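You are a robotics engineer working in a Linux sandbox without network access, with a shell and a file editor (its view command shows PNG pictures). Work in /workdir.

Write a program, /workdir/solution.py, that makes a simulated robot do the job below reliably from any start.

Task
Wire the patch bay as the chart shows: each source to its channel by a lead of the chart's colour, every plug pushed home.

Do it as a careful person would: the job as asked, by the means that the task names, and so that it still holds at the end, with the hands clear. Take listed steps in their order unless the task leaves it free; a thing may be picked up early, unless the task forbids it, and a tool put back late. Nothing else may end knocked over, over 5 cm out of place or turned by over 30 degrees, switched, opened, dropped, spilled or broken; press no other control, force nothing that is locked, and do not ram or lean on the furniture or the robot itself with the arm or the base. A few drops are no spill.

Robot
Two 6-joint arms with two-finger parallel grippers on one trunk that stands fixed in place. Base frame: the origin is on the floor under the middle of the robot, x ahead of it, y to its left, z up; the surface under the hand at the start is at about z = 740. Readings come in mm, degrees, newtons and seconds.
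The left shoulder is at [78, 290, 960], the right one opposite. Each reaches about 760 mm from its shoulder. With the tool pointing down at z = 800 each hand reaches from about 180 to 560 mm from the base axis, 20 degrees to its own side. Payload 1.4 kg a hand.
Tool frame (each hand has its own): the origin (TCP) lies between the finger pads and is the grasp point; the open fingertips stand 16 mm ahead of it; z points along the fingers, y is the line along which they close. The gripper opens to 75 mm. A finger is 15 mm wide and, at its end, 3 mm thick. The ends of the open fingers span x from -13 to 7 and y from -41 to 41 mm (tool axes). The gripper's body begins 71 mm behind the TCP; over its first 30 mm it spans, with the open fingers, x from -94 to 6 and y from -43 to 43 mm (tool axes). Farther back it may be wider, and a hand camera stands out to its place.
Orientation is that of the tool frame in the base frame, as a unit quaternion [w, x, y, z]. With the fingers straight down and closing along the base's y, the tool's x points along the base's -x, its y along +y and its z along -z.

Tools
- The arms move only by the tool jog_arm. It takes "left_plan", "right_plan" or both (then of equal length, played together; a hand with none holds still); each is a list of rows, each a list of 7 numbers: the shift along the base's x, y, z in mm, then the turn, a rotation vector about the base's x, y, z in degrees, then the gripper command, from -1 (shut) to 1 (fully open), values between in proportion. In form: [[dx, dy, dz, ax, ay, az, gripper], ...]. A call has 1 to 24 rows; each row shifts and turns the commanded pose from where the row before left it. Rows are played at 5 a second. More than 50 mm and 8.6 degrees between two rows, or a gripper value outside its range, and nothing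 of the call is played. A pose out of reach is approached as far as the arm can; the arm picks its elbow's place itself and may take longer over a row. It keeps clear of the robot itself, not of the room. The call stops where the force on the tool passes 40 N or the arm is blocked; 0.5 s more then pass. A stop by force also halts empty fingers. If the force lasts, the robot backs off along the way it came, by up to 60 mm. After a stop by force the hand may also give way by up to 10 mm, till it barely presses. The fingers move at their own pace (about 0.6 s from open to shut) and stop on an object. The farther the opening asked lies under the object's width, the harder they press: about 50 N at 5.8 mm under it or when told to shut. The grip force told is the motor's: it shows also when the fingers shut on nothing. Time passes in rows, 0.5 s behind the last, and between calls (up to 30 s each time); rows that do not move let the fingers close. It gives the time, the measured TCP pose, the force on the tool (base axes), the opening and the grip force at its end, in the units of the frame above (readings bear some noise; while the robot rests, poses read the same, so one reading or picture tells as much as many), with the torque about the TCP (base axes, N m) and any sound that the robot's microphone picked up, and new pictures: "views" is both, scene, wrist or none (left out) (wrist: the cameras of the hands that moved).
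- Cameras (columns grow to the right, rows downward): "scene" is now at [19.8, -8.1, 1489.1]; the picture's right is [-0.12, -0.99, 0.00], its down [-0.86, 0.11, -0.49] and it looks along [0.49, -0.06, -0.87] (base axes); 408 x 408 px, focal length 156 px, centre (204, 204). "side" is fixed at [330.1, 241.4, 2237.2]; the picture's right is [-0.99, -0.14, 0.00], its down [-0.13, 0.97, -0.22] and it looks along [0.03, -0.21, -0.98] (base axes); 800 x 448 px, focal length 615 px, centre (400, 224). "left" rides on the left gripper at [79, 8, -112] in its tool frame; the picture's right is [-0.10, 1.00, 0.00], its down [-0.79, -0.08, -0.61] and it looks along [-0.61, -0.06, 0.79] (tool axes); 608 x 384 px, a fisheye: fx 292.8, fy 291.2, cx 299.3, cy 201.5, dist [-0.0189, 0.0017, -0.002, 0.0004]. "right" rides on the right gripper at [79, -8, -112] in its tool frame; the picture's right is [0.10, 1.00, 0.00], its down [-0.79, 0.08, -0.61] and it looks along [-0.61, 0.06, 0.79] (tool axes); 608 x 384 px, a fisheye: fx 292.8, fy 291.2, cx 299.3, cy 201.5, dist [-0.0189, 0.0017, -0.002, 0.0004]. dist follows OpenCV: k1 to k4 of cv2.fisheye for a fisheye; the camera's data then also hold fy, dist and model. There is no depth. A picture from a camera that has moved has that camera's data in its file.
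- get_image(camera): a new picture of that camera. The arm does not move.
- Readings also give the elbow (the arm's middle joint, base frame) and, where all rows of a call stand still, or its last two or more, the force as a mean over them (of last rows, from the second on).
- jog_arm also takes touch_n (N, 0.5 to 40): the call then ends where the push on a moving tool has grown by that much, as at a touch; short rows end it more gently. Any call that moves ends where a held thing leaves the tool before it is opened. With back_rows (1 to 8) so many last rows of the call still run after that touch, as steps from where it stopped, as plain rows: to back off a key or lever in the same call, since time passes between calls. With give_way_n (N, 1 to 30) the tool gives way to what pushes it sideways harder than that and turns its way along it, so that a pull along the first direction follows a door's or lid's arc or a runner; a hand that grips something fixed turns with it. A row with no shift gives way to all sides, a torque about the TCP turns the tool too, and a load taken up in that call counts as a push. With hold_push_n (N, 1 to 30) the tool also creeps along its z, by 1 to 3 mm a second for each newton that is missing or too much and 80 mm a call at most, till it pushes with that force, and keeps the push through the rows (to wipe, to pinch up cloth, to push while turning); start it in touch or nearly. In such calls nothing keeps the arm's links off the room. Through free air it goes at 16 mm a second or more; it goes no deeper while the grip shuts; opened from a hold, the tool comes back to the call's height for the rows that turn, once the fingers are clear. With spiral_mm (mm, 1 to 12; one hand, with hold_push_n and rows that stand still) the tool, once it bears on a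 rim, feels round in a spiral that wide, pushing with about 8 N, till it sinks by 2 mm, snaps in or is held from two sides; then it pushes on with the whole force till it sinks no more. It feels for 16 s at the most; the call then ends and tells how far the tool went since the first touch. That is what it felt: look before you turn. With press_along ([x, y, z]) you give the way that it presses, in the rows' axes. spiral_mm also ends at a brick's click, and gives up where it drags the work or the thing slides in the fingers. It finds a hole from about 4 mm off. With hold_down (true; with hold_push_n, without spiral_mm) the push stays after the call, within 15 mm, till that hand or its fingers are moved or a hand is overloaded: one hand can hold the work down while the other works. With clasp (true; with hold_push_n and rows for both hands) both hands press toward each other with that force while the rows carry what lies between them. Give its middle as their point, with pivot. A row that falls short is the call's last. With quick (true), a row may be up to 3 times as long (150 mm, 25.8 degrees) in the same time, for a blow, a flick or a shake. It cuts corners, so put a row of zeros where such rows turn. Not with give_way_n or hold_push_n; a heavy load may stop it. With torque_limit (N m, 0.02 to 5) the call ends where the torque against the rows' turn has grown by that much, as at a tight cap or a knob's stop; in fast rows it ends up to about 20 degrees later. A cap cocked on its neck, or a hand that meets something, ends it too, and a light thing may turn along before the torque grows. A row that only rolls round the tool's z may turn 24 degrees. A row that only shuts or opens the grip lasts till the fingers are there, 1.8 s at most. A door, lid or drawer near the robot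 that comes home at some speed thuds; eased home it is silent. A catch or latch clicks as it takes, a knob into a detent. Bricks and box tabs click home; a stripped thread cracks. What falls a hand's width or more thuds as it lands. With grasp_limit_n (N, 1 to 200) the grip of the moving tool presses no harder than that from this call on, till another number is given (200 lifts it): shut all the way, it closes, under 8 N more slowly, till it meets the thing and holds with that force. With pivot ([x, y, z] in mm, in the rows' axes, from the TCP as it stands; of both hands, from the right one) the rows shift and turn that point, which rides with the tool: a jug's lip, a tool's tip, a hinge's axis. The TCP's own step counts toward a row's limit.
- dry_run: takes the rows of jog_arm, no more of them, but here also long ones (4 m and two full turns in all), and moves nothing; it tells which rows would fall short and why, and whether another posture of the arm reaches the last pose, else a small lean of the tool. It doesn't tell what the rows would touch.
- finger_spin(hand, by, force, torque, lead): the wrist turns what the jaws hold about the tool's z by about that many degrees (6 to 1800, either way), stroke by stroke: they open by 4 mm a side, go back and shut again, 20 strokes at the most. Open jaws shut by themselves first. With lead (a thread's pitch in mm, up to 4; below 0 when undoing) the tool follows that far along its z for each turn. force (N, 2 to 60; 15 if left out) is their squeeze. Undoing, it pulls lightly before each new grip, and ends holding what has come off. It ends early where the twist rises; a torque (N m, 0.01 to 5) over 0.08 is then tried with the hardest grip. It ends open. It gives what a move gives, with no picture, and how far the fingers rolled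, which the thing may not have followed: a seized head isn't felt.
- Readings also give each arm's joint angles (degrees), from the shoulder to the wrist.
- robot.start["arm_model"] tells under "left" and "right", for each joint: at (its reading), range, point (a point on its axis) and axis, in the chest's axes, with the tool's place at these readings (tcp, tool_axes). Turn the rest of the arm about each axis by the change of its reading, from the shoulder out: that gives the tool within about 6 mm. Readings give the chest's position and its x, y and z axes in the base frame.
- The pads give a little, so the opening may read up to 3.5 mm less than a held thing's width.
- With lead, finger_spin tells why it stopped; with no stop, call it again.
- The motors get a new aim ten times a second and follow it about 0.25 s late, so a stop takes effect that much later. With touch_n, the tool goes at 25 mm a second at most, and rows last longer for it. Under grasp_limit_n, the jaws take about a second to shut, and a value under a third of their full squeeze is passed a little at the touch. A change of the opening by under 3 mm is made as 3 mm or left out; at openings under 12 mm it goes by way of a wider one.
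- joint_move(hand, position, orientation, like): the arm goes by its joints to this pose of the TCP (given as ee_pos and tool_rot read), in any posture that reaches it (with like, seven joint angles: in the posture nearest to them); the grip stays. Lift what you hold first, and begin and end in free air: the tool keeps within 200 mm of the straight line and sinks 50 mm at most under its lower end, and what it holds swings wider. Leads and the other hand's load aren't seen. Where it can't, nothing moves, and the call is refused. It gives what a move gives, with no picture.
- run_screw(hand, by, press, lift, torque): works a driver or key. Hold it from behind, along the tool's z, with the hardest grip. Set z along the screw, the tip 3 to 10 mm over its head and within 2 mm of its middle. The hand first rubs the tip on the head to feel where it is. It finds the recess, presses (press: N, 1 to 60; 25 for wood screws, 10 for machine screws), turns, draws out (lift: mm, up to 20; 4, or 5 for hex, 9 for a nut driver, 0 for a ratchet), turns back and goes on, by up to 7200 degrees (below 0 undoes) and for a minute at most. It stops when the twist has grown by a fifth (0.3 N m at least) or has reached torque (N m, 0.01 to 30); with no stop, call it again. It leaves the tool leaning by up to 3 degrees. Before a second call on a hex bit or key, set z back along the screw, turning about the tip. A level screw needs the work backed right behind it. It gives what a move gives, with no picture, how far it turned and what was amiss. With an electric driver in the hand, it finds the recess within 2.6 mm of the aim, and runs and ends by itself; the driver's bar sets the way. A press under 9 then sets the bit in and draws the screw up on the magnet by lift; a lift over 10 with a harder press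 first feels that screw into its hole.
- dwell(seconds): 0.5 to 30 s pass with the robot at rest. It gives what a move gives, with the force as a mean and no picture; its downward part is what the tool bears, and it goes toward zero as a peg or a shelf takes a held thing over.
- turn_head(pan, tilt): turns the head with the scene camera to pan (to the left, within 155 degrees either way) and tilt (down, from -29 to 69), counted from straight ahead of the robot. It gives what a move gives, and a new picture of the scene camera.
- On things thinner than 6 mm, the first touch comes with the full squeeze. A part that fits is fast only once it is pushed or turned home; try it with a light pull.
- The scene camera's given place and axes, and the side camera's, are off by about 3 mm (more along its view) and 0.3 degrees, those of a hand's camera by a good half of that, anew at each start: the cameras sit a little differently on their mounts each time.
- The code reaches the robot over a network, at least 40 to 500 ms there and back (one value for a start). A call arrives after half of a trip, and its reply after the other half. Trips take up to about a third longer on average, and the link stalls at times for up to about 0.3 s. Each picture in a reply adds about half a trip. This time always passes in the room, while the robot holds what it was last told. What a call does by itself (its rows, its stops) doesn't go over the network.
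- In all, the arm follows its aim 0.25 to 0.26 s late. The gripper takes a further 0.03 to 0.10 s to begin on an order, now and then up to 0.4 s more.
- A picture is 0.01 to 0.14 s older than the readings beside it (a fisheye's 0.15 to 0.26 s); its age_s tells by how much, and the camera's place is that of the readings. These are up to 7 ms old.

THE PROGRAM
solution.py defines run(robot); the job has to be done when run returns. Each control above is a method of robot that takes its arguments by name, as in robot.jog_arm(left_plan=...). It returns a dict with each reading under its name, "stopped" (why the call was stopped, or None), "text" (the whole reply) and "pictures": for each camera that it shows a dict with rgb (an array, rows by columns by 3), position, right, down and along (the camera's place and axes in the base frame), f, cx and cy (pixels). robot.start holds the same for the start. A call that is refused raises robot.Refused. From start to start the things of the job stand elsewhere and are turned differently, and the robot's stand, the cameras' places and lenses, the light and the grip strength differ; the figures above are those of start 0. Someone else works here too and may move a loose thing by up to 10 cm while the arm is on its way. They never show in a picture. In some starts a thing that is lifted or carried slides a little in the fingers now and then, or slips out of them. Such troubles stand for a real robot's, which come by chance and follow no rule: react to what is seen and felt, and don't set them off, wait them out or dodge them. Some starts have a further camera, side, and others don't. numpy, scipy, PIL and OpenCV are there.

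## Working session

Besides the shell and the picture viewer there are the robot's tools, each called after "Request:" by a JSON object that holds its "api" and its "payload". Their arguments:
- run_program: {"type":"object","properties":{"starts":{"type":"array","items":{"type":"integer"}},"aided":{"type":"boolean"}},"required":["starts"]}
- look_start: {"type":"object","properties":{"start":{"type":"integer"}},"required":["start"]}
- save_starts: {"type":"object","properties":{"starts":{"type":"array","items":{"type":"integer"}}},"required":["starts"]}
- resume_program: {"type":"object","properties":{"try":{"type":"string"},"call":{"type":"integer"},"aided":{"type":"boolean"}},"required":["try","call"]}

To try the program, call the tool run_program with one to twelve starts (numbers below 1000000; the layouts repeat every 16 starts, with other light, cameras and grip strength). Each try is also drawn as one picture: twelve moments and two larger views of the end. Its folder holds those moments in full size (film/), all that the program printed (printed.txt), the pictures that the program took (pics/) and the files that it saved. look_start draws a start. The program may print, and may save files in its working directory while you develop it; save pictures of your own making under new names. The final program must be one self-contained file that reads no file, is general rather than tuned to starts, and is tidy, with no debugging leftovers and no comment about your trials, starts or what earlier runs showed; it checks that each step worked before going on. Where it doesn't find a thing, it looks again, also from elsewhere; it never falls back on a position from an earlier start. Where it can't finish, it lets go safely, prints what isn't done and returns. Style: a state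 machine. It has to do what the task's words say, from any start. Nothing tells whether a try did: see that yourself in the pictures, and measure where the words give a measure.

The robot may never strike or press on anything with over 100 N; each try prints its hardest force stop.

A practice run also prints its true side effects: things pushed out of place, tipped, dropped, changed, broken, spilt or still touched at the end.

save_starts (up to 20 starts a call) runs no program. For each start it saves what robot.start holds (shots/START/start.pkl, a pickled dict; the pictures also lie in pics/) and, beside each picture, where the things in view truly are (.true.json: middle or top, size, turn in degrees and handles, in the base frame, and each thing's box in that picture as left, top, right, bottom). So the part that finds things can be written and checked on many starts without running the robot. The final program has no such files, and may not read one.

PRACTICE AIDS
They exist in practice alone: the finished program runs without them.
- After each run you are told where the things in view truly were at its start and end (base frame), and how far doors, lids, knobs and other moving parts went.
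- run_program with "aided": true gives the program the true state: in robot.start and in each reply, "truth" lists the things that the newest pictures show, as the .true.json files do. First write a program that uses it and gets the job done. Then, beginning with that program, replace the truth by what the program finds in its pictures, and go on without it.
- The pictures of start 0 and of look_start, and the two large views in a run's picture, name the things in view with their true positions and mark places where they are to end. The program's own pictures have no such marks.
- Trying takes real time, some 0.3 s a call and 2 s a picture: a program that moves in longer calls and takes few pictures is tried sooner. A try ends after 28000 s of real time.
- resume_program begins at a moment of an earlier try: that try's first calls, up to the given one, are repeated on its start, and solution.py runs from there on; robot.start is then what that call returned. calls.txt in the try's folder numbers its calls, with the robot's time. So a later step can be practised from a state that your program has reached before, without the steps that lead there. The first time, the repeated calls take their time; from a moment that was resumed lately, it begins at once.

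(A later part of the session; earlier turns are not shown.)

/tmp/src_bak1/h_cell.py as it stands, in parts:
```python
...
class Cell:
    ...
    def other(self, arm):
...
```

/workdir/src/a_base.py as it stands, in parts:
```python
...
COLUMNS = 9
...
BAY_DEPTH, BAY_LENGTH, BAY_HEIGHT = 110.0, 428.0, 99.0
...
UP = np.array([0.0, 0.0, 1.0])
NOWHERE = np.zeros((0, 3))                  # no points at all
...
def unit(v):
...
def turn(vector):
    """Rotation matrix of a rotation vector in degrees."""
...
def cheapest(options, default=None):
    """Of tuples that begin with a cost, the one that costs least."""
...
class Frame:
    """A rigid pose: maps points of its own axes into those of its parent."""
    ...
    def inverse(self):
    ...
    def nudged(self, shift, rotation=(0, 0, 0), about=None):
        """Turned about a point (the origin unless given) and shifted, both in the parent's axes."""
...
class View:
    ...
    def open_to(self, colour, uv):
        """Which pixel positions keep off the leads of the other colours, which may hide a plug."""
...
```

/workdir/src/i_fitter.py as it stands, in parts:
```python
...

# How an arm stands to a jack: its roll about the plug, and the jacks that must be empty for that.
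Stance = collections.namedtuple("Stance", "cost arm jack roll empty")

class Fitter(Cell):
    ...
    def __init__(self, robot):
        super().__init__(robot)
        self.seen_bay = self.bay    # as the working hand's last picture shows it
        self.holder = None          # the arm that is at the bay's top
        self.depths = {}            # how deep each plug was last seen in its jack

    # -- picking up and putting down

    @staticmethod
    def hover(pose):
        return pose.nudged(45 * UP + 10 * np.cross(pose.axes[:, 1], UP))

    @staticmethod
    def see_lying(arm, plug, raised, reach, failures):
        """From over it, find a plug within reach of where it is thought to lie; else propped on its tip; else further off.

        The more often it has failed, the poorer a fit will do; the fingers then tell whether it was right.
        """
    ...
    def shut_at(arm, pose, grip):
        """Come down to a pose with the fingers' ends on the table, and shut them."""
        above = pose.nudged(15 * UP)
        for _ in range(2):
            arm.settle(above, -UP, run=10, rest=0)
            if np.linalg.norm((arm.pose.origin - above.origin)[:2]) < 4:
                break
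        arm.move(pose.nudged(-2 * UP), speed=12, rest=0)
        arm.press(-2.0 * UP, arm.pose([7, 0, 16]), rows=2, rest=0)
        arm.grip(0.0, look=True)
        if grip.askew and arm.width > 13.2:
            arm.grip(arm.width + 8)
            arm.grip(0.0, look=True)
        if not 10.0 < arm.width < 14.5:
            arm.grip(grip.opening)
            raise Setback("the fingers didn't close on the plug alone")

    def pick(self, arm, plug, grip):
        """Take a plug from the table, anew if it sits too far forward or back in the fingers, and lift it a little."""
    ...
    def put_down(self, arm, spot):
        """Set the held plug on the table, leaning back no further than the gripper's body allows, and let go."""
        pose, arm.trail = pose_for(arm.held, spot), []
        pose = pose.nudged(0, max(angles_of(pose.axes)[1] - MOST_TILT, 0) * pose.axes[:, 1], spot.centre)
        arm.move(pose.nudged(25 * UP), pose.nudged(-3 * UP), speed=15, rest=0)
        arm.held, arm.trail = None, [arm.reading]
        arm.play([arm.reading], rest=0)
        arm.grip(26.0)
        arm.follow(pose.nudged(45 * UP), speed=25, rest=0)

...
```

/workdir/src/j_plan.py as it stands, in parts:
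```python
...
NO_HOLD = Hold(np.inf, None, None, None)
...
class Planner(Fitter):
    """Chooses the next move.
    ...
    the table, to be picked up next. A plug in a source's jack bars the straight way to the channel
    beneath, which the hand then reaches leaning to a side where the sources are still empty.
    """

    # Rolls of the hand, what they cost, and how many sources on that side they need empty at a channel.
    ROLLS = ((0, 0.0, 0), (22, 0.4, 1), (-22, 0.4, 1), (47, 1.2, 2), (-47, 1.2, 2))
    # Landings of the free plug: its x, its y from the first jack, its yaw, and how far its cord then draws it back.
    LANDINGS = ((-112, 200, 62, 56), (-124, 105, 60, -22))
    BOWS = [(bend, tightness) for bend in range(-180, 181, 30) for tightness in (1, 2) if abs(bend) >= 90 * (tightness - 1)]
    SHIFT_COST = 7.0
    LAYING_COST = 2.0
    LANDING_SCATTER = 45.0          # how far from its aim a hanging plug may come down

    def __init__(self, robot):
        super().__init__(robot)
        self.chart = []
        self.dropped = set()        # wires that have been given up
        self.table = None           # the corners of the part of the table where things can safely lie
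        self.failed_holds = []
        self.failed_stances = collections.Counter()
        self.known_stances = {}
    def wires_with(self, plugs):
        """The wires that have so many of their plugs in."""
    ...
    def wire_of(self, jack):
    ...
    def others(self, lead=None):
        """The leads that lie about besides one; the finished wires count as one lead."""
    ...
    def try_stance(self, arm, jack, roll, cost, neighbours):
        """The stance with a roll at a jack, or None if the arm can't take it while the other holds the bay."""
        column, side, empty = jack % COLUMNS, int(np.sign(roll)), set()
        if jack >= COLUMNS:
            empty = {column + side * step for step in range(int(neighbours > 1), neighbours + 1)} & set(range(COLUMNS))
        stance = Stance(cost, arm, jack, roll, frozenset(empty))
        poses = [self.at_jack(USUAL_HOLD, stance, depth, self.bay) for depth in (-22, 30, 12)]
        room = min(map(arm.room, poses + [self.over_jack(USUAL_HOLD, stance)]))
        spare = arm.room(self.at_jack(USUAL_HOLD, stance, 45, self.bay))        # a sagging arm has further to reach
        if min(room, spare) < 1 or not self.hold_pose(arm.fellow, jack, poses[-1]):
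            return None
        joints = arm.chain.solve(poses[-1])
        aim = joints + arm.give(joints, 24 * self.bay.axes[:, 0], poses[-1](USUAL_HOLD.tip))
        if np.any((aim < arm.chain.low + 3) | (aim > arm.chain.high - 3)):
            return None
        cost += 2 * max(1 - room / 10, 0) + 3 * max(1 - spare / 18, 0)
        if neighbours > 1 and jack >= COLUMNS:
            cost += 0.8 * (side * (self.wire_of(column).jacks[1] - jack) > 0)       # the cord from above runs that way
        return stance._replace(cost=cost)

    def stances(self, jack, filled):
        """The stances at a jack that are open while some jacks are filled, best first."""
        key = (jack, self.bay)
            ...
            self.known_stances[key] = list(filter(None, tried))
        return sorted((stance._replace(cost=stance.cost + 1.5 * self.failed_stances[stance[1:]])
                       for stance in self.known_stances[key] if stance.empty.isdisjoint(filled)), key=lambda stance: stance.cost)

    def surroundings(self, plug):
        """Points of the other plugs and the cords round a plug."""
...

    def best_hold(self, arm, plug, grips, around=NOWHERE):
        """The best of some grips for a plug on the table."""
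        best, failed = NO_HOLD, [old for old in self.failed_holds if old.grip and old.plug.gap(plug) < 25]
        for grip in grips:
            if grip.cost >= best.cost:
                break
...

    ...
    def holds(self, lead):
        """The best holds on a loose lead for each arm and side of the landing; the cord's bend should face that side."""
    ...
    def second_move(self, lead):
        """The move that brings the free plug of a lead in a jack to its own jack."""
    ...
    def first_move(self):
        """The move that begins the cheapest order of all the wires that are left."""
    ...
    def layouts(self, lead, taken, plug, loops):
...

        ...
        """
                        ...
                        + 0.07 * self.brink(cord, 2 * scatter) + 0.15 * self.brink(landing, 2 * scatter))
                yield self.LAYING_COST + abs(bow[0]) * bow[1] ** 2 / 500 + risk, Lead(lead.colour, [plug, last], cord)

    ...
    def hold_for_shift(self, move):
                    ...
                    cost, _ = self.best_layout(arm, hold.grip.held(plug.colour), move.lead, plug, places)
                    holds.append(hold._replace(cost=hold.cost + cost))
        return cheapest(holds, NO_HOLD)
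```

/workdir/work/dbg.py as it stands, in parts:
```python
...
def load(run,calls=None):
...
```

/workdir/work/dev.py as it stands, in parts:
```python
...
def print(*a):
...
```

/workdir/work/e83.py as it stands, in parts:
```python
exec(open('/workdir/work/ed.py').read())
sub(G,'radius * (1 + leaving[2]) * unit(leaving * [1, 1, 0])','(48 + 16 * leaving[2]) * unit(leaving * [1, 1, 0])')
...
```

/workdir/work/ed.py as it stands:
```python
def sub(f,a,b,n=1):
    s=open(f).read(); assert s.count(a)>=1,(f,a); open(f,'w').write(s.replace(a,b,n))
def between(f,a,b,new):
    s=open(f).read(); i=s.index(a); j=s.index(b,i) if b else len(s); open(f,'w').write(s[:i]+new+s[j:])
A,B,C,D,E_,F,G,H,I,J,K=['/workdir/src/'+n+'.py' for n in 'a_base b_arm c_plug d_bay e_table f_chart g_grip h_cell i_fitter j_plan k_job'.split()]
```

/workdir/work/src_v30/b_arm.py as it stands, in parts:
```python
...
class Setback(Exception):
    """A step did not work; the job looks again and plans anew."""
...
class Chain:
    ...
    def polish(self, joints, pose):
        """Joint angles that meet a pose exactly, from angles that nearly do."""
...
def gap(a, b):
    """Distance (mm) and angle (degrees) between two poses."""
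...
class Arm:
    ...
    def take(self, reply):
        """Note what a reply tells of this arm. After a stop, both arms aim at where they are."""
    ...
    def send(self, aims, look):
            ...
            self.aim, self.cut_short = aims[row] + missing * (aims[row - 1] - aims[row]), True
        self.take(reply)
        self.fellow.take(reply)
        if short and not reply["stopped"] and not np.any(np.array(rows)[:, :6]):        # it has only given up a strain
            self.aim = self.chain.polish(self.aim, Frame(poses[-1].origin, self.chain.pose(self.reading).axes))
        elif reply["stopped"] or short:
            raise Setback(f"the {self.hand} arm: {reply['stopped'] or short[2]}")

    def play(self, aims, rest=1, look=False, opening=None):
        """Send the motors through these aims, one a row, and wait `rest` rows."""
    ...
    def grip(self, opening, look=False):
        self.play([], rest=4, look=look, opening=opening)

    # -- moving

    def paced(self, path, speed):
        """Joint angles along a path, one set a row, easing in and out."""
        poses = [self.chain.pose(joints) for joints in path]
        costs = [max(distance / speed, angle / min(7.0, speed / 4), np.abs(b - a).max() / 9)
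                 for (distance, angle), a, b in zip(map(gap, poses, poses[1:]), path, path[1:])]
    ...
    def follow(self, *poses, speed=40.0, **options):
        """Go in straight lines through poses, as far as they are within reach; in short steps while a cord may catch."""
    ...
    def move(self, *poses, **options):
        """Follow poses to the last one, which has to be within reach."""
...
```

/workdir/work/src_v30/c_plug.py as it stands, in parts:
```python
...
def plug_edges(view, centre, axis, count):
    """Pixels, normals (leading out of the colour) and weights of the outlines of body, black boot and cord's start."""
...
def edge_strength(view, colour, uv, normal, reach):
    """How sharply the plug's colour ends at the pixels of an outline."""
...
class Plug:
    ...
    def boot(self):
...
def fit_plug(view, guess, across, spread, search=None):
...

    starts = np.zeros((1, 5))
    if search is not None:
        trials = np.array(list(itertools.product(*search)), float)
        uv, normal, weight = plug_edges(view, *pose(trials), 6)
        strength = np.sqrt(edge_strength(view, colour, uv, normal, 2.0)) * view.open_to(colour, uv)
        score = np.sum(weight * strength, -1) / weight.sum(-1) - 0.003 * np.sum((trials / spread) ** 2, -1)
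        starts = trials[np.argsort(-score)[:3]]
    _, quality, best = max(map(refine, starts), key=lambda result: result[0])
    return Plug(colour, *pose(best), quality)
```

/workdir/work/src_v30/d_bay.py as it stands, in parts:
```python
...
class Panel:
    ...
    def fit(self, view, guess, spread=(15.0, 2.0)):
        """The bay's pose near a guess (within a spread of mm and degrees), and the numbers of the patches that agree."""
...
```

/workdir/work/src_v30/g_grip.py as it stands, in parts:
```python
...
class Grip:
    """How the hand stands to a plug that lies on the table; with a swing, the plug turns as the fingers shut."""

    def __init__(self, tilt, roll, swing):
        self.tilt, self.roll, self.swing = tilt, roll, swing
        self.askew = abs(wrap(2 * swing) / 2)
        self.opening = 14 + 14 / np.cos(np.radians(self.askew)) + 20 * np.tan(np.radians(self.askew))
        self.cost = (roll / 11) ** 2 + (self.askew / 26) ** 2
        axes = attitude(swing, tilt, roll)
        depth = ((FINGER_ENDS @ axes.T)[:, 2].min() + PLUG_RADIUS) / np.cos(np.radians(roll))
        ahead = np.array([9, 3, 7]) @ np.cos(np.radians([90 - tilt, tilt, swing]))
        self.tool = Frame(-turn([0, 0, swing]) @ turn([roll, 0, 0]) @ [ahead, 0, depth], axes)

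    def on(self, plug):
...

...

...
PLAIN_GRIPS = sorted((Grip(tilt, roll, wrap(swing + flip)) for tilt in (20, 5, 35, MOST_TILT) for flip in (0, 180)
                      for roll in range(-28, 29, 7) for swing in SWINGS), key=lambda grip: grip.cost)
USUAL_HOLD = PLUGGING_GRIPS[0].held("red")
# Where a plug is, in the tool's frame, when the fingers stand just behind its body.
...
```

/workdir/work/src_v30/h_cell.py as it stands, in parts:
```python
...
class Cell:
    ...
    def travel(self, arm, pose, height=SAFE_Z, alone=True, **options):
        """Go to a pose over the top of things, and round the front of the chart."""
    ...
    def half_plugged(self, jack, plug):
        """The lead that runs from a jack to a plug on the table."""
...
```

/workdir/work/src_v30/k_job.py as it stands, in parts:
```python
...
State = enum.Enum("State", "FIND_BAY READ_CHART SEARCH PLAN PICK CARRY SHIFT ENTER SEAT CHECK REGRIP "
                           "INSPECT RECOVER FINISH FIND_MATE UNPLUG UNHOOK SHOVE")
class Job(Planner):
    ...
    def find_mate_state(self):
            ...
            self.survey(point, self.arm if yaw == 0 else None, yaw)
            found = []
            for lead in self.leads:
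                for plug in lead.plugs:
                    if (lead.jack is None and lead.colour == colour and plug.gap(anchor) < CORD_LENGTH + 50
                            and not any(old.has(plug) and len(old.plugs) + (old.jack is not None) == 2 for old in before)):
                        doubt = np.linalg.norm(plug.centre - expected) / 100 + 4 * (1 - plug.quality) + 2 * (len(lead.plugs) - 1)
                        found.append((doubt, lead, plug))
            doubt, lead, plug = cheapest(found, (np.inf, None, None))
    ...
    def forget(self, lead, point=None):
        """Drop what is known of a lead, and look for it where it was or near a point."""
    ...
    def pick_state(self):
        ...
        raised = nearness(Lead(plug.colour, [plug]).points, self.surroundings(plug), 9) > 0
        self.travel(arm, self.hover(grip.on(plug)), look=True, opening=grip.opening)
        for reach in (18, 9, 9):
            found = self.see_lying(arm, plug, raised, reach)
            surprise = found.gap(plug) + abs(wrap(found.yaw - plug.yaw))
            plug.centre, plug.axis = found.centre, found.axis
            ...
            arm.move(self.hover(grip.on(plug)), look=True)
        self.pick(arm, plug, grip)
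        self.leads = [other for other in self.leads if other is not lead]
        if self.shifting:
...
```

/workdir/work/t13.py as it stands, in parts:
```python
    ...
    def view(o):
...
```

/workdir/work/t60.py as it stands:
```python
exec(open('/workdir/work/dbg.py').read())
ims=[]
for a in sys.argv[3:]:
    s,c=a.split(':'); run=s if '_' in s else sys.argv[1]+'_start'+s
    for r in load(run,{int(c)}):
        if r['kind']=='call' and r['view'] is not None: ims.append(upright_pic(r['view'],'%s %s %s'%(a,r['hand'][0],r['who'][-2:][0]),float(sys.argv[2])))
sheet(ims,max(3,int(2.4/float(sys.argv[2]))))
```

```bash
cd /workdir && python3 work/sum.py 030 804 807 | sed -n '2,3p;16,17p' | cut -c1-300; awk -F'[[ ]' '$2>=174 && $2<=219' runs/030_start804/out.txt | grep -v "hold_bay\|let_go_bay\|STATE" | cut -c1-215; python3 work/t60.py 030 0.8 804:183 804:192 804:199 804:200 804:218 804:219
```

```text
  [23] L3r+0 (-140,-19,113)g0,-10>(-123,-17,-60) held(x1 p1.6 b3.6) e5 s24/34/36 D30 mate(-126,-30,-59) [60] U5r+0 (-126,-30,-59) held(x2 p-1.4 b3.9) e5 s24/32/32 D31 
  [90] L4l+0 (-109,167,-99)>(-123,149,60) e5 s34/34 D30 mate(-119,173,63) [126] U2r+0 (-119,173,63) held(x-1 p1.3 b4.3) e3 s24/31/33 D31 
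  [24] L3r+0 (-126,73,85)>(-112,-112,-62) e3 s34/35 D31 mate(-131,-57,-65) [56] U5l+0 (-131,-57,-65) held(x2 p2.7 b3.5) e6 s26/34/34 D31 
  [89] L4r+0 (-116,-209,87)>(-112,-156,-62) e3 s22/33/32 D31 mate(-135,-120,-69) [123] U2l+0 (-135,-120,-69) held(x-0 p2.5 b3.6) e3 s28/34/34 D31 
[174 505s]   l enter_state/enter/move/follow [ 408.1 -130.9  784.8] [ -1.   43.6 -46.8] lag [ 0.5  1.3 -1.  -1.1  0.4  0.7] F [-1.49, 3.79, 3.14] w 12.5 PIC  
[175 508s]   l enter_state/enter/settle [ 422.4 -131.4  786.5] [ -1.3  43.3 -47.4] lag [-0.3  1.4 -1.2  1.  -0.4 -0.5] F [-3.59, 3.37, 2.48] w 12.5 PIC  
[175 508s] TIP 13 [-8.2 -3.3 -0.8] held [ 1.7  0.8 -0.3] pitch -0.0 yaw -0.2 q 0.73 dir [-3.9  1.2] bay [ 494.5 -134.6  797.1] 1.7
[176 511s]   l enter_state/enter/settle [ 425.8 -130.6  787.8] [  2.2  42.  -46.8] lag [-0.4  1.3 -1.   0.6 -0.8 -0.7] F [-4.01, 3.48, 2.14] w 12.5 PIC  
[176 511s] TIP 13 [-5.   0.2 -0.4] held [ 1.7  0.8 -0.3] pitch -0.0 yaw -0.1 q 0.74 dir [ 0.3 -0.2] bay [ 494.8 -134.4  797. ] 1.9
[177 513s]   l enter_state/enter [ 435.5 -128.7  788.8] [  2.1  42.  -46.9] lag [-0.3  1.6 -1.4  0.8 -0.6 -0.6] F [-4.4, 4.2, 2.7] w 12.5   
[178 515s]   l enter_state/enter/press [ 441.8 -127.8  784.8] [  2.   40.8 -46.4] lag [-1.9  0.4 -1.4 -2.7  4.3 -0.4] F [-5.9, 0.06, -0.77] w 12.5 PIC  
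[178 515s] TIP 13 [13.2 -0.4  0. ] held [ 2.   0.8 -0.3] pitch 0.0 yaw -0.2 q 0.74 dir [-0.5 -0.2] bay [ 492.9 -132.8  792.7] 1.3
[182 528s]   l seat_state/seat/press [ 456.1 -124.5  783.2] [  1.8  41.9 -46.3] lag [-4.6 -0.8 -2.7 -8.2 12.4 -0.3] F [-14.82, 1.07, 1.33] w 12.5 PIC  
[182 528s] TIP 13 [23.4 -0.7 -0.1] held [ 1.7  0.8 -0.3] pitch -0.4 yaw -0.2 q 0.72 dir [-0.9 -0.1] bay [ 496.9 -129.4  791.7] 1.8
[183 533s]   l seat_state/seat/press [ 464.  -121.8  783. ] [  1.3  43.3 -45. ] lag [ -7.   -0.6  -4.1 -12.3  15.2  -0.1] F [-25.24, 0.83, 2.66] w 12.5 PIC  
[183 533s] TIP 13 [28.3 -0.5  0.3] held [ 1.8  0.8 -0.3] pitch -0.0 yaw -0.3 q 0.73 dir [-0.1  1.5] bay [ 500.  -126.3  792.2] 2.1
[184 537s]   l seat_state/seat/press [ 469.5 -120.8  783.3] [  2.3  43.7 -44.9] lag [ -8.   -0.9  -4.9 -13.4  16.5  -0.5] F [-31.92, 4.0, 3.78] w 12.5 PIC  
[184 537s] TIP 13 [31.1 -0.4  0.2] held [ 1.8  0.8 -0.5] pitch -0.5 yaw -0.2 q 0.71 dir [1.6 1.9] bay [ 502.9 -124.3  792.7] 2.1
[185 542s]   l seat_state/seat/press [ 469.6 -121.3  783.2] [  2.9  43.4 -45. ] lag [ -7.8  -0.4  -5.4 -12.4  16.   -1.3] F [-33.4, 6.12, 5.02] w 12.5 PIC  
[185 542s] TIP 13 [31.2 -0.3  0.2] held [ 1.5  0.8 -0.4] pitch -0.5 yaw -0.3 q 0.73 dir [2.1 1.6] bay [ 502.7 -124.5  792.5] 2.1
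[191 555s]   l check_state/release/grip [ 461.7 -125.9  779.1] [  0.5  44.3 -42.7] lag [-0.2  0.  -0.1 -0.6 -0.3  0.3] F [-3.18, 3.81, 2.1] w 21.1   
[192 557s]   l check_state/release/follow [434.8 -91.  834.1] [  0.5  44.2 -42.4] lag [ 0.3 -1.6  0.6  0.9  0.4  0.5] F [3.08, -2.43, -2.87] w 21.6 PIC  
[192 557s] DEPTH 13 29.418391135078537
[193 562s]   l view_jack/travel/move/follow [395.7 -31.7 901.2] [-1.2 42.7 -0.8] lag [ 0.6  1.2  0.7  0.1  1.1 -0.2] F [-0.89, 1.38, 1.82] w 21.6 PIC  
[193 562s] DEPTH 13 27.956026129395525
[194 566s]   l view_jack/travel/move/follow [393.4 -86.2 895.6] [  0.5  41.  -47. ] lag [-0.2  1.   1.3 -1.5 -0.4  0.3] F [-0.12, -0.42, 2.46] w 21.6 PIC  
[195 570s]   l shove/reach_for/move/follow [438.7 -92.4 810.8] [ -0.5  42.3 -46.8] lag [-0.5  1.4 -1.1 -1.2 -0.6 -0.8] F [-3.7, 2.5, 3.0] w 24.4   
[196 572s]   l shove_state/shove/reach_for/settle [ 442.4 -117.1  795.5] [ -0.9  43.5 -47.4] lag [ 0.4  1.4 -0.5 -0.9  0.5  0.4] F [-2.42, 3.41, 2.63] w 24.4 PIC  
[197 575s]   l shove_state/shove/reach_for/settle [ 437.5 -134.8  779.1] [ -1.8  44.1 -47.7] lag [ 0.6  1.9 -1.1  1.8  0.3  0.5] F [-3.6, 5.8, 5.1] w 24.4   
[198 577s]   l shove_state/shove/grip [ 437.2 -137.8  778.9] [ -1.1  43.5 -48.5] lag [ 0.4  1.4 -0.7  2.   0.3  0.1] F [-2.64, 4.04, 3.45] w 8.8   
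[202 588s]   l shove_state/shove/press [ 441.2 -135.   775.8] [  2.1  40.9 -48.8] lag [-1.7  1.4 -2.2 -1.4  3.2 -0.5] F [-10.4, 4.7, 3.8] w 11.9   
[203 592s]   l shove_state/shove/press [ 445.3 -132.4  776.3] [  1.8  41.2 -48.4] lag [-4.6  1.  -4.2 -6.3 10.2 -0.3] F [-22.8, 9.4, 9.0] w 8.6   
[204 595s]   l shove_state/shove/press [ 443.5 -135.1  777.4] [  0.1  41.8 -48. ] lag [-6.9  0.7 -5.2 -9.5 14.6 -0.8] F [-3.6, 1.6, 2.0] w 8.6  stopped in row 14 (left hand): the force on the tool passed its limit a
[204 595s] PRINT SHOVE: the left arm: stopped in row 14 (left hand): the force on the tool passed its limit at 40 N (the readings are from after the stop); the commanded pose is now the measured one
[210 608s]   l recover_state/release/grip [ 443.2 -134.6  776.8] [ -1.4  42.8 -47.1] lag [ 0.   0.  -0.   0.  -0.   0.3] F [-2.15, 0.84, 0.44] w 21.3   
[211 610s]   l recover_state/release/follow [423.2 -87.3 826.8] [ -0.5  43.7 -44.8] lag [ 1.1 -1.6  0.2  1.8 -0.5 -0.2] F [3.4, -2.7, -3.0] w 21.6 PIC  
[212 612s]   l check_state/view_jack/travel/follow [427.4 -80.5 902.1] [ -0.1  44.8 -43.2] lag [ 0.9 -1.1 -1.3  1.5 -0.2 -0.2] F [0.7, -0.6, -2.6] w 21.6   
[213 613s]   l view_jack/travel/restate_aim/restate_aim [423.9 -84.8 902.8] [ -0.1  44.3 -43.4] lag [ 0.3 -1.1 -1.   1.  -0.3 -0.4] F [-0.1, 1.1, -2.9] w 21.6   
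[213 613s] SYNC left True 
[214 616s]   l view_jack/travel/move/follow [388.7 -28.4 893.1] [-1.6 41.2  0.5] lag [ 0.3  1.5  0.1 -0.3  1.1 -0.3] F [-0.14, 0.28, 2.28] w 21.6 PIC  
[214 616s] DEPTH 13 27.528539478746836
[215 621s]   l view_jack/travel/move/follow [389.4 -85.3 890.2] [  0.6  40.6 -46.3] lag [-0.5  1.4  0.7 -1.6 -0.7  0.4] F [-0.33, -0.45, 2.78] w 21.6 PIC  
[216 624s]   l regrip/reach_for/move/follow [459.7 -83.1 815.1] [ -0.6  42.7 -46.5] lag [-0.4  1.4 -1.3 -0.9 -0.9 -0.7] F [-4.9, 2.8, 3.5] w 24.4   
[217 627s]   l regrip_state/regrip/reach_for/settle [ 463.6 -104.5  798.3] [  0.   44.3 -45.7] lag [ 0.2  1.8 -1.  -1.3 -1.1  0.6] F [-6.64, 6.15, 5.17] w 24.4 PIC  
[218 630s]   l regrip_state/regrip/reach_for/settle [ 473.7 -113.4  795.7] [  0.7  49.3 -44.6] lag [-0.   4.  -1.8  1.8 -6.6  1.5] F [-17.1, 13.9, 15.3] w 24.2   
[219 632s]   l regrip_state/regrip/grip [ 470.5 -117.5  787.4] [  0.7  47.5 -45.1] lag [ 0.   2.7 -1.   1.8 -4.9  1. ] F [-11.65, 8.86, 9.89] w 0.0 PIC  
[219 632s] PRINT REGRIP: the yellow plug doesn't show between the fingers
```

View /workdir/work/m.png

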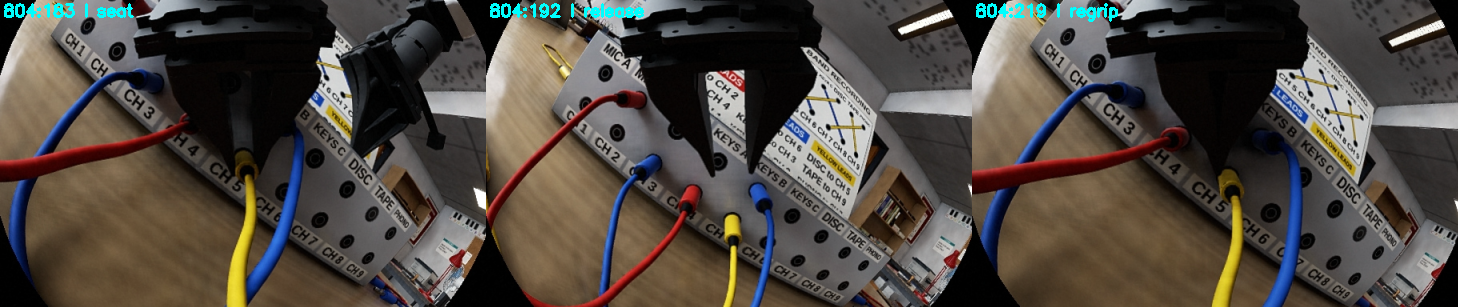

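```bash
cd /workdir && cat > work/e31.py <<'E'
exec(open('/workdir/work/ed.py').read())
# chunked search
sub(C,'''    starts = np.zeros((1, 5))
    if search is not None:
        trials = np.array(list(itertools.product(*search)), float)
        uv, normal, weight = plug_edges(view, *pose(trials), 6)
        strength = np.sqrt(edge_strength(view, colour, uv, normal, 2.0)) * view.open_to(colour, uv)
        score = np.sum(weight * strength, -1) / weight.sum(-1) - 0.003 * np.sum((trials / spread) ** 2, -1)
        starts = trials[np.argsort(-score)[:3]]
''','''    def score(trials):
        uv, normal, weight = plug_edges(view, *pose(trials), 6)
        strength = np.sqrt(edge_strength(view, colour, uv, normal, 2.0)) * view.open_to(colour, uv)
        return np.sum(weight * strength, -1) / weight.sum(-1) - 0.003 * np.sum((trials / spread) ** 2, -1)

    starts = np.zeros((1, 5))
    if search is not None:
        starts = np.array(list(itertools.product(*search)), float)
        scores = np.concatenate([score(batch) for batch in np.array_split(starts, len(starts) // 4000 + 1)])
        starts = starts[np.argsort(-scores)[:3]]
''')
# strain given up
sub(B,'''        self.take(reply)
        self.fellow.take(reply)
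        if short and not reply["stopped"] and not np.any(np.array(rows)[:, :6]):        # it has only given up a strain
            self.aim = self.chain.polish(self.aim, Frame(poses[-1].origin, self.chain.pose(self.reading).axes))
''','''        before = self.chain.pose(self.reading)
        self.take(reply)
        self.fellow.take(reply)
        if short and not reply["stopped"] and not np.any(np.array(rows)[:, :6]):        # it has only given up a strain
            self.aim = self.chain.polish(self.aim, Frame(poses[-1].origin, before.axes))
''')
sub(B,'''        self.play([], rest=4, look=look, opening=opening)
''','''        self.play([], rest=4, look=look, opening=opening)

    def let_go(self, opening):
        """Stop bearing on what the fingers hold, and open them."""
        self.held = None
        self.play([self.reading], rest=0)
        self.grip(opening)
''')
sub(I,'''            arm.grip(grip.opening)
            raise Setback("the fingers didn't close on the plug alone")''','''            arm.let_go(grip.opening)
            raise Setback("the fingers didn't close on the plug alone")''')
sub(I,'''        if not 10.0 < arm.width < 14.5:''','''        if not grip.widths[0] < arm.width < grip.widths[1]:''')
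sub(I,'''            arm.grip(grip.opening)
            arm.follow(pose.nudged(18 * UP), speed=15, rest=0)
''','''            arm.let_go(grip.opening)
            arm.follow(pose.nudged(18 * UP), speed=15, rest=0)
''')
sub(I,'''        arm.held, arm.trail = None, [arm.reading]
        arm.play([arm.reading], rest=0)
        arm.grip(26.0)
''','''        arm.trail = [arm.reading]
        arm.let_go(26.0)
''')
# dragging
sub(G,'''    """How the hand stands to a plug that lies on the table; with a swing, the plug turns as the fingers shut."""

    def __init__(self, tilt, roll, swing):
        self.tilt, self.roll, self.swing = tilt, roll, swing
''','''    """How the hand stands to a plug that lies on the table; with a swing, the plug turns as the fingers shut.

    The fingers take it by its body, or so far forward or back of that that they take its pin or its boot.
    """

    def __init__(self, tilt, roll, swing, forward=0.0):
        self.tilt, self.roll, self.swing, self.forward = tilt, roll, swing, forward
        self.widths = (1.5, 14.5) if forward else (10.0, 14.5)
''')
sub(G,'''Frame(-turn([0, 0, swing]) @ turn([roll, 0, 0]) @ [ahead, 0, depth], axes)''','''Frame([forward, 0, 0] - turn([0, 0, swing]) @ turn([roll, 0, 0]) @ [ahead, 0, depth], axes)''')
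sub(G,'''USUAL_HOLD = ''','''DRAGGING_GRIPS = [Grip(grip.tilt, grip.roll, grip.swing, forward) for grip in PLAIN_GRIPS for forward in (38, -20)]
USUAL_HOLD = ''')
sub(I,'''    @staticmethod
    def fit_held(arm):''','''    def way_out(self, plug):
        """The way from a plug toward the open table: the lane before the bay, or the ground beside it."""
        x, y, _ = self.bay.inverse(plug.centre)
        goal = (self.LANE, y) if x < 0 and abs(y) < BAY_LENGTH / 2 + 40 else (np.clip(x, self.LANE, 60), np.sign(y) * 340)
        way = self.bay.axes @ [goal[0] - x, goal[1] - y, 0]
        return unit(way) * min(np.linalg.norm(way), 80)

    def drag(self, arm, plug, grip):
        """Draw a plug that can't be picked up where it lies out into the open, by its pin or its boot."""
        pose = grip.on(plug)
        self.shut_at(arm, pose, grip)
        end, arm.trail = pose.nudged(self.way_out(plug) + 5 * UP), [arm.reading]
        arm.follow(pose.nudged(5 * UP), end, speed=12, rest=0)
        arm.let_go(26.0)
        arm.follow(end.nudged(45 * UP), speed=25, rest=0)

    @staticmethod
    def fit_held(arm):''')
sub(J,'''                    holds.append(hold._replace(cost=hold.cost + cost))
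        return''','''                    holds.append(hold._replace(cost=hold.cost + cost))
        for plug, arm in itertools.product(move.lead.plugs, self.arms):
            if cheapest(holds, NO_HOLD).cost > self.DRAGGING_COST and np.linalg.norm(self.way_out(plug)) > 30:
                hold = self.best_hold(arm, plug, DRAGGING_GRIPS, self.surroundings(plug))
                holds.append(hold._replace(cost=hold.cost + self.DRAGGING_COST))
        return''')
sub(J,'''    LAYING_COST = 2.0
''','''    LAYING_COST = 2.0
    DRAGGING_COST = 25.0
''')
sub(J,'''    def best_hold(self, arm, plug, grips, around=NOWHERE):
        """The best of some grips for a plug on the table."""
        best, failed = NO_HOLD, [old for old in self.failed_holds if old.grip and old.plug.gap(plug) < 25]
''','''    def failures(self, plug):
        """The holds that have failed on a plug where it lies now."""
        return [old for old in self.failed_holds if old.grip and old.plug.gap(plug) < 25]

    def best_hold(self, arm, plug, grips, around=NOWHERE):
        """The best of some grips for a plug on the table."""
        best, failed = NO_HOLD, self.failures(plug)
''')
sub(K,'''            found = self.see_lying(arm, plug, raised, reach)
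''','''            found = self.see_lying(arm, plug, raised, reach, len(self.failures(plug)))
            if any(found.gap(other) < min(found.gap(plug), 20) for other in alike):
                raise Setback(f"only another {plug.colour} plug shows")
''')
sub(K,'''        self.travel(arm, self.hover(grip.on(plug)), look=True, opening=grip.opening)
''','''        alike = [each for other in self.others(lead) if other.colour == lead.colour for each in other.plugs]
        self.travel(arm, self.hover(grip.on(plug)), look=True, opening=grip.opening)
''')
sub(K,'''        self.pick(arm, plug, grip)
        self.leads =''','''        if grip.forward:
            self.drag(arm, plug, grip)
            self.forget(lead, plug.centre + self.way_out(plug))
            return State.PLAN
        self.pick(arm, plug, grip)
        self.leads =''')
# bows
sub(J,'''    BOWS = [(bend, tightness) for bend in range(-180, 181, 30) for tightness in (1, 2) if abs(bend) >= 90 * (tightness - 1)]
''','''    BOWS = [(bend, 1) for bend in range(-180, 181, 30)] + [(bend, 2) for bend in (-150, -120, -90, 90, 120, 150)]
''')
sub(J,'''abs(bow[0]) * bow[1] ** 2 / 500 + risk''','''abs(bow[0]) * bow[1] ** 2 / 500 + (abs(bow[0]) > 150) + risk''')
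# cramped stances
sub(I,'''# How an arm stands to a jack: its roll about the plug, and the jacks that must be empty for that.
Stance = collections.namedtuple("Stance", "cost arm jack roll empty")''','''# How an arm stands to a jack: its roll about the plug, the jacks that must be empty for that,
# and those between whose plugs the fingers would only just fit.
Stance = collections.namedtuple("Stance", "cost arm jack roll empty tight", defaults=[frozenset()])''')
sub(J,'''            cost += 0.8 * (side * (self.wire_of(column).jacks[1] - jack) > 0)       # the cord from above runs that way
''','''            cost += 0.8 * (side * (self.wire_of(column).jacks[1] - jack) > 0)       # the cord from above runs that way
            if column + side in range(COLUMNS):
                stance = stance._replace(tight=frozenset({column, jack + side}))
''')
sub(J,'''        return sorted((stance._replace(cost=stance.cost + 1.5 * self.failed_stances[stance[1:]])
                       for stance in self.known_stances[key] if stance.empty.isdisjoint(filled)), key=lambda stance: stance.cost)
''','''        found = []
        for stance in self.known_stances[key]:
            if stance.empty.isdisjoint(filled):
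                cramped = len(stance.tight.intersection(filled)) == 2
                found.append(stance._replace(cost=stance.cost + self.CRAMPED_COST * cramped + 1.5 * self.failed_stances[stance[1:]]))
        return sorted(found, key=lambda stance: stance.cost)
''')
sub(J,'''    SHIFT_COST = 7.0
''','''    CRAMPED_COST = 2.5
    SHIFT_COST = 7.0
''')
E
python3 work/e31.py && cat > work/t97.py <<'E'
exec(open('/workdir/work/dbg.py').read())
def jn(j): return 'UL'[j//9]+str(j%9+1)
for d in sorted(glob.glob('/workdir/runs/030_*')):
    for r in load(d):
        if r['kind']=='state' and r['call']>20:
            job=pickle.loads(zlib.decompress(r['blob'])); break
    job.known_stances={}
    print(d[-3:],job.bay.origin[:2].round(),' '.join('%s%s%+d:%.1f'%(jn(j),s.arm.hand[0],s.roll,s.cost) for j in range(9,18) for s in job.stances(j,()) if abs(s.roll)>40))
E
timeout 550 python3 work/t97.py; timeout 200 python3 work/t93.py | grep -v "^ \|^\["
```

```text
802 [ 476. -134.] L1l-47:1.2 L1r+47:2.0 L1l+47:2.7 L2l-47:1.2 L2r+47:2.0 L3r+47:1.2 L3l-47:2.0 L4r-47:1.2 L4l-47:1.2 L4r+47:2.0 L5r+47:1.2 L5r-47:2.0 L5l-47:2.0 L6r-47:1.2 L6l-47:1.2 L6r+47:2.0 L7r+47:1.2 L7r-47:2.0 L7l-47:2.0 L8r-47:1.2 L8l-47:1.2 L8r+47:2.0 L9r+47:1.2 L9r-47:2.0
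803 [490. -35.] L1l-47:1.2 L1r+47:2.0 L1l+47:2.0 L2l-47:1.2 L2r+47:2.0 L2l+47:2.0 L3r+47:1.2 L3l-47:2.0 L3l+47:2.9 L4l-47:1.2 L4r+47:2.0 L5r+47:1.2 L5l-47:2.0 L6r-47:1.2 L6l-47:1.2 L6r+47:2.0 L7r+47:1.2 L7r-47:2.0 L7l-47:2.0 L8r-47:1.2 L8l-47:1.2 L8r+47:2.0 L9r+47:1.2 L9r-47:2.0
804 [ 492. -137.] L1l-47:1.2 L1r+47:2.0 L2l-47:1.2 L2r+47:2.0 L3r+47:1.2 L3l-47:2.0 L4r-47:1.2 L4l-47:1.2 L4r+47:2.0 L5r+47:1.2 L5r-47:2.0 L5l-47:2.0 L6r-47:1.2 L6l-47:1.2 L6r+47:2.0 L7r+47:1.2 L7r-47:2.0 L7l-47:2.0 L8r-47:1.2 L8l-47:1.2 L8r+47:2.0 L9r+47:1.2 L9r-47:2.0
805 [465.  11.] L1l+47:2.0 L1l-47:2.4 L2r+47:2.0 L2l+47:2.0 L2l-47:2.1 L3r+47:1.2 L3l+47:2.0 L3l-47:2.7 L4l-47:1.2 L4r+47:2.0 L5r+47:1.2 L5l-47:2.0 L6l-47:1.2 L6r-47:1.4 L6r+47:2.0 L7r+47:1.2 L7r-47:2.0 L7l-47:2.0 L8r-47:1.2 L8l-47:1.2 L8r+47:2.0 L9r+47:1.2 L9r-47:2.0
806 [ 503. -201.] L1l-47:1.2 L1r+47:2.0 L2l-47:1.2 L2r+47:2.0 L3r+47:1.2 L3l-47:2.0 L4l-47:1.2 L4r+47:2.0 L5r+47:1.2 L5r-47:2.0 L5l-47:2.0 L6r-47:1.2 L6l-47:1.2 L6r+47:2.0 L7r+47:1.2 L7r-47:2.0 L7l-47:4.1 L8r-47:1.2 L8r+47:2.0 L9r+47:1.2 L9r-47:2.0
807 [467. -32.] L1l-47:1.2 L1l+47:2.0 L2l-47:1.2 L2r+47:2.0 L2l+47:2.0 L3r+47:1.2 L3l+47:1.2 L3l-47:2.0 L4l-47:1.2 L4r+47:2.0 L4l+47:3.7 L5r+47:1.2 L5l-47:2.0 L6l-47:1.2 L6r+47:2.2 L7r+47:1.9 L7r-47:2.0 L7l-47:2.0 L8r-47:1.2 L8l-47:1.2 L8r+47:2.9 L9r-47:2.0 L9r+47:2.3
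808 [451. -79.] L1l-47:1.9 L1r+47:2.0 L1l+47:2.0 L2l-47:1.4 L2r+47:2.0 L3r+47:1.2 L3l-47:2.0 L4l-47:1.2 L4r+47:2.0 L5r+47:1.5 L5r-47:2.0 L5l-47:2.0 L6r-47:1.2 L6l-47:1.2 L6r+47:2.5 L7r+47:1.9 L7r-47:2.0 L7l-47:2.0 L8r-47:1.2 L8l-47:1.2 L8r+47:2.4 L9r+47:1.2 L9r-47:2.0
810 [507.  -4.] L1l-47:1.2 L1r+47:2.0 L1l+47:2.0 L2l-47:1.2 L2r+47:2.0 L2l+47:2.0 L3r+47:1.2 L3l-47:2.0 L3l+47:2.5 L4l-47:1.2 L4r+47:2.0 L5r+47:1.2 L5l-47:2.0 L6r-47:1.2 L6l-47:1.2 L6r+47:2.0 L7r+47:1.2 L7r-47:2.0 L7l-47:2.0 L8r-47:1.2 L8l-47:1.2 L8r+47:2.0 L9r+47:1.2 L9r-47:2.0
811 [ 451. -186.] L1l-47:1.2 L2l-47:1.2 L2r+47:2.0 L3r+47:1.9 L3l-47:2.0 L4l-47:1.2 L5r-47:2.0 L5l-47:2.0 L6r-47:1.2 L6l-47:1.2 L6r+47:3.4 L7r-47:2.0 L7l-47:2.0 L7r+47:2.2 L8r-47:1.2 L8l-47:1.2 L8r+47:2.6 L9r+47:2.2 L9r-47:2.4
813 [452. -21.] L1l-47:1.2 L1l+47:2.0 L2l-47:1.2 L2r+47:2.0 L2l+47:2.0 L3r+47:1.2 L3l+47:1.2 L3l-47:2.0 L4l-47:1.2 L4r+47:2.0 L4l+47:3.7 L5r+47:1.2 L5l-47:2.0 L6l-47:1.2 L6r+47:2.6 L7l-47:2.0 L7r-47:2.4 L8r-47:1.2 L8l-47:1.2 L9r-47:2.0 L9r+47:2.9
814 [ 485. -140.] L1l-47:1.2 L1r+47:2.0 L2l-47:1.2 L2r+47:2.0 L3r+47:1.2 L3l-47:2.0 L4r-47:1.2 L4l-47:1.2 L4r+47:2.0 L5r+47:1.2 L5r-47:2.0 L5l-47:2.0 L6r-47:1.2 L6l-47:1.2 L6r+47:2.0 L7r+47:1.2 L7r-47:2.0 L7l-47:2.0 L8r-47:1.2 L8l-47:1.2 L8r+47:2.0 L9r+47:1.2 L9r-47:2.0
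815 [487. -51.] L1l-47:1.2 L1l+47:2.0 L2l-47:1.2 L2r+47:2.0 L2l+47:2.0 L3r+47:1.2 L3l-47:2.0 L3l+47:2.5 L4l-47:1.2 L4r+47:2.0 L5r+47:1.2 L5l-47:2.0 L6r-47:1.2 L6l-47:1.2 L6r+47:2.0 L7r+47:1.2 L7r-47:2.0 L7l-47:2.0 L8r-47:1.2 L8l-47:1.2 L8r+47:2.0 L9r+47:1.2 L9r-47:2.0
529 [ -55.83 -153.1     6.89] -71.89866120508297 [ 502.63 -200.97  740.  ] [1, 3, 4, 5, 6, 11, 12, 13, 14, 15, 16]
right (8, 0, frozenset(), frozenset()) 7.0
right 457
inf
left 0
inf
25.996674654017312
580 [ -48.39 -139.82    7.12] -57.53691639326817 [ 502.63 -200.97  740.  ] [1, 3, 4, 5, 6, 11, 12, 13, 14, 15, 16]
right (8, 0, frozenset(), frozenset()) 35.0
right 450
inf
left 0
inf
31.792557093256395
```

```bash
cd /workdir && cat > work/t98.py <<'E'
exec(open('/workdir/work/dbg.py').read())
def jn(j): return 'UL'[j//9]+str(j%9+1)
def sn(job,s): return jn(s.jack)+s.arm.hand[0]+('%+d'%s.roll if s.roll else '')+'!'*(len(s.tight&set(job.filled))==2)
for d in sorted(glob.glob('/workdir/runs/030_*'))[int(sys.argv[1])::2]:
    for r in load(d):
        if r['kind']=='state' and r['call']>17:
            job=pickle.loads(zlib.decompress(r['blob']))
            if job.state is State.PLAN: break
    for cc in (0,2.5,5):
        job=pickle.loads(zlib.decompress(r['blob'])); job.known_stances={}; Planner.CRAMPED_COST=cc; out=[]; c0=None
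        while job.wires_with(0):
            m=job.first_move(); c0=c0 or m.cost
            out.append(('S' if m.hold.grip is None else '')+sn(job,m.stance)); w=job.wire_of(m.stance.jack); job.filled[m.stance.jack]=w.colour
            job.leads=[l for l in job.leads if l is not m.lead]
            m2=job.second_move(job.half_plugged(m.stance.jack,m.landing)); out[-1]+='>'+sn(job,m2.stance); job.filled[m2.stance.jack]=w.colour
        print(d[-3:],cc,'%.1f'%c0,' '.join(out),flush=True)
E
(timeout 560 python3 work/t98.py 0 > work/o0.txt 2>&1 &) ; timeout 560 python3 work/t98.py 1 > work/o1.txt 2>&1; sleep 5; cat work/o0.txt work/o1.txt
```

```text
802 0 31.9 L6r>U4r L5l>U7r L4r-47>U2r L7r+47>U9r L8r>U6r L3l>U5r SU3r>L1l L2l-47!>U1l SU8r>L9r+47
802 2.5 34.4 L6r>U4r L5l>U7r L4r-47>U2r L7r+47>U9r L8r>U6r L3l>U5r SU3r>L1l SU8r>L9r+47 L2l-47!>U1l
802 5 36.9 L6r>U4r L5l>U7r SL4r-47>U2r L3l>U5r U3r>L1l L2l-47!>U1l L7r+47>U9r L8r>U6r SU8r>L9r+47
804 0 48.7 L3r>U5r L4l>U2r L5l-47!>U7r U4l>L6r U3r>L1l SL2l-47!>U1l L7r+47>U9r L8r>U6r SU8r>L9r+47
804 2.5 51.5 L3r>U5r L5l-47>U7r L4l>U2r U4l>L6r U3r>L1l SL2l-47!>U1l L7r+47>U9r L8r>U6r SU8r>L9r+47
804 5 53.0 U1l>L2l L3r>U5r U3r>L1l-47 L4r>U2r L5r+47>U7r L6r>U4r SL7r+47>U9r L8r>U6r SU8r>L9r+47
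806 0 43.1 L3r>U5r L4r>U2r U4l-22>L6r U3r>L1l L5r+47!>U7r U6r>L8r SL7r+47!>U9r L2l-47!>U1l U8r>L9r+47
806 2.5 45.6 L3r>U5r L4r>U2r L5r+47>U7r L7r+47>U9r U4l-22>L6r U3r>L1l L2l-47!>U1l L8r>U6r SU8r>L9r+47
806 5 47.6 L3r>U5r L4r>U2r L5r+47>U7r U4l-22>L6r SL7r+47>U9r L8r>U6r L2l-47>U1l U3r>L1l-47 U8r>L9r+47
808 0 35.2 L6r>U4r L5l>U7r L4r+47!>U2r L3l>U5r U3r>L1l L2l-47!>U1l L7r+47>U9r L8r>U6r SL9r+47>U8r
808 2.5 40.2 L6r>U4r L5l>U7r L4r+47!>U2r L3l>U5r U3r>L1l L2l-47!>U1l L7r+47>U9r L8r>U6r SL9r+47>U8r
808 5 44.5 U7l-22>L5r U5r>L3r L4r>U2r U4l>L6r U3r>L1l L2l-47!>U1l L7r+47>U9r L8r>U6r SL9r+47>U8r
811 0 41.3 U4r>L6r U6l-22>L8r-22 L5l>U7r U5r>L3r L4l-47!>U2l U3r>L1l L7r+47!>U9r SL2l-47!>U1l L9r+47>U8r
811 2.5 46.4 U4r>L6r U6l-22>L8r-22 L5l>U7r SL4l-47>U2l L3r>U5r U3r>L1l L7r+47!>U9r L9r+47>U8r L2l-47!>U1l
811 5 51.4 U4r>L6r U6l-22>L8r-22 L5l>U7r SL4l-47>U2l L3r>U5r U3r>L1l L7r+47!>U9r L9r+47>U8r L2l-47!>U1l
803 0 34.4 L3r>U5l L4r>U2r U3r>L1l U4l>L6l L5r+47!>U7r L8r>U6r SL7r+47!>U9r L2l-47!>U1l SU8r>L9r+47
803 2.5 35.6 L6r>U4r L4r+47>U2r L5l>U7l L3l>U5r L7r+47>U9r L8r>U6r L2l-47>U1l SL1l-47>U3l SU8r>L9r+47
803 5 35.6 L6r>U4r L4r+47>U2r L5l>U7l L3l>U5r L7r+47>U9r L8r>U6r L2l-47>U1l SL1l-47>U3l SU8r>L9r+47
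805 0 32.4 U1r+47>L2l U4r>L6l L4r+47>U2l L5l>U7l L3l>U5r L1l-47>U3l L7r+47>U9r L8r>U6r SL9r+47>U8r
805 2.5 32.4 U1r+47>L2l U4r>L6l L4r+47>U2l L5l>U7l L3l>U5r L1l-47>U3l L7r+47>U9r L8r>U6r SL9r+47>U8r
805 5 32.4 U1r+47>L2l U4r>L6l L4r+47>U2l L5l>U7l L3l>U5r L1l-47>U3l L7r+47>U9r L8r>U6r SL9r+47>U8r
807 0 35.3 L3r>U5l L4r>U2l L5l-47!>U7l L6l>U4l L8r>U6r SL1l>U3l L7r+47!>U9r SL9r+47>U8r L2l-47!>U1l
807 2.5 36.9 U4r>L6l L4r+47>U2r L5l>U7l L3l>U5r SL7r+47>U9r L8r>U6r L9r+47>U8r L2l-47>U1l SL1l-47>U3l
807 5 36.9 U4r>L6l L4r+47>U2r L5l>U7l L3l>U5r SL7r+47>U9r L8r>U6r L9r+47>U8r L2l-47>U1l SL1l-47>U3l
810 0 35.5 L6r>U4r L4r+47>U2l L5l>U7r L3l>U5l L1l>U3l L7r+47>U9r L8r>U6r SL2l-47!>U1l SU8r>L9r+47
810 2.5 36.7 L6r>U4r L4r+47>U2l L5l>U7r L3l>U5l L2l-47>U1l L7r+47>U9r L8r>U6r SL1l-47>U3l SU8r>L9r+47
810 5 36.7 L6r>U4r L4r+47>U2l L5l>U7r L3l>U5l L2l-47>U1l L7r+47>U9r L8r>U6r SL1l-47>U3l SU8r>L9r+47
813 0 40.6 L7l>U9r L6r>U4r L5l>U7r L4r+47!>U2r L8r>U6r L3l>U5r L1l>U3l SL2l-47!>U1l L9r+47>U8r
813 2.5 44.3 L7l>U9r L6r>U4r L5l>U7r L4r+47!>U2r L8r>U6r L9r+47>U8r L3l>U5r L2l-47>U1l SL1l-47>U3l
813 5 45.3 L7l>U9r U5r>L3r L5l-47>U7r L4r>U2r U4l>L6r L8r>U6r L9r+47>U8r L2l-47>U1l SL1l-47>U3l
815 0 37.2 U1l>L2l L3r>U5l L4r>U2r U3r>L1l-47 U4l>L6l L5r+47!>U7r L8r>U6r SL7r+47!>U9r SU8r>L9r+47
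815 2.5 39.7 U1l>L2l L3r>U5l L4r>U2r U3r>L1l-47 U4l>L6l L5r+47!>U7r SL7r+47>U9r L8r>U6r SU8r>L9r+47
815 5 41.4 U1l>L2l L3r>U5l L4r>U2r U3r>L1l-47 U4l>L6l L5r+47!>U7r SL7r+47>U9r L8r>U6r SU8r>L9r+47
```

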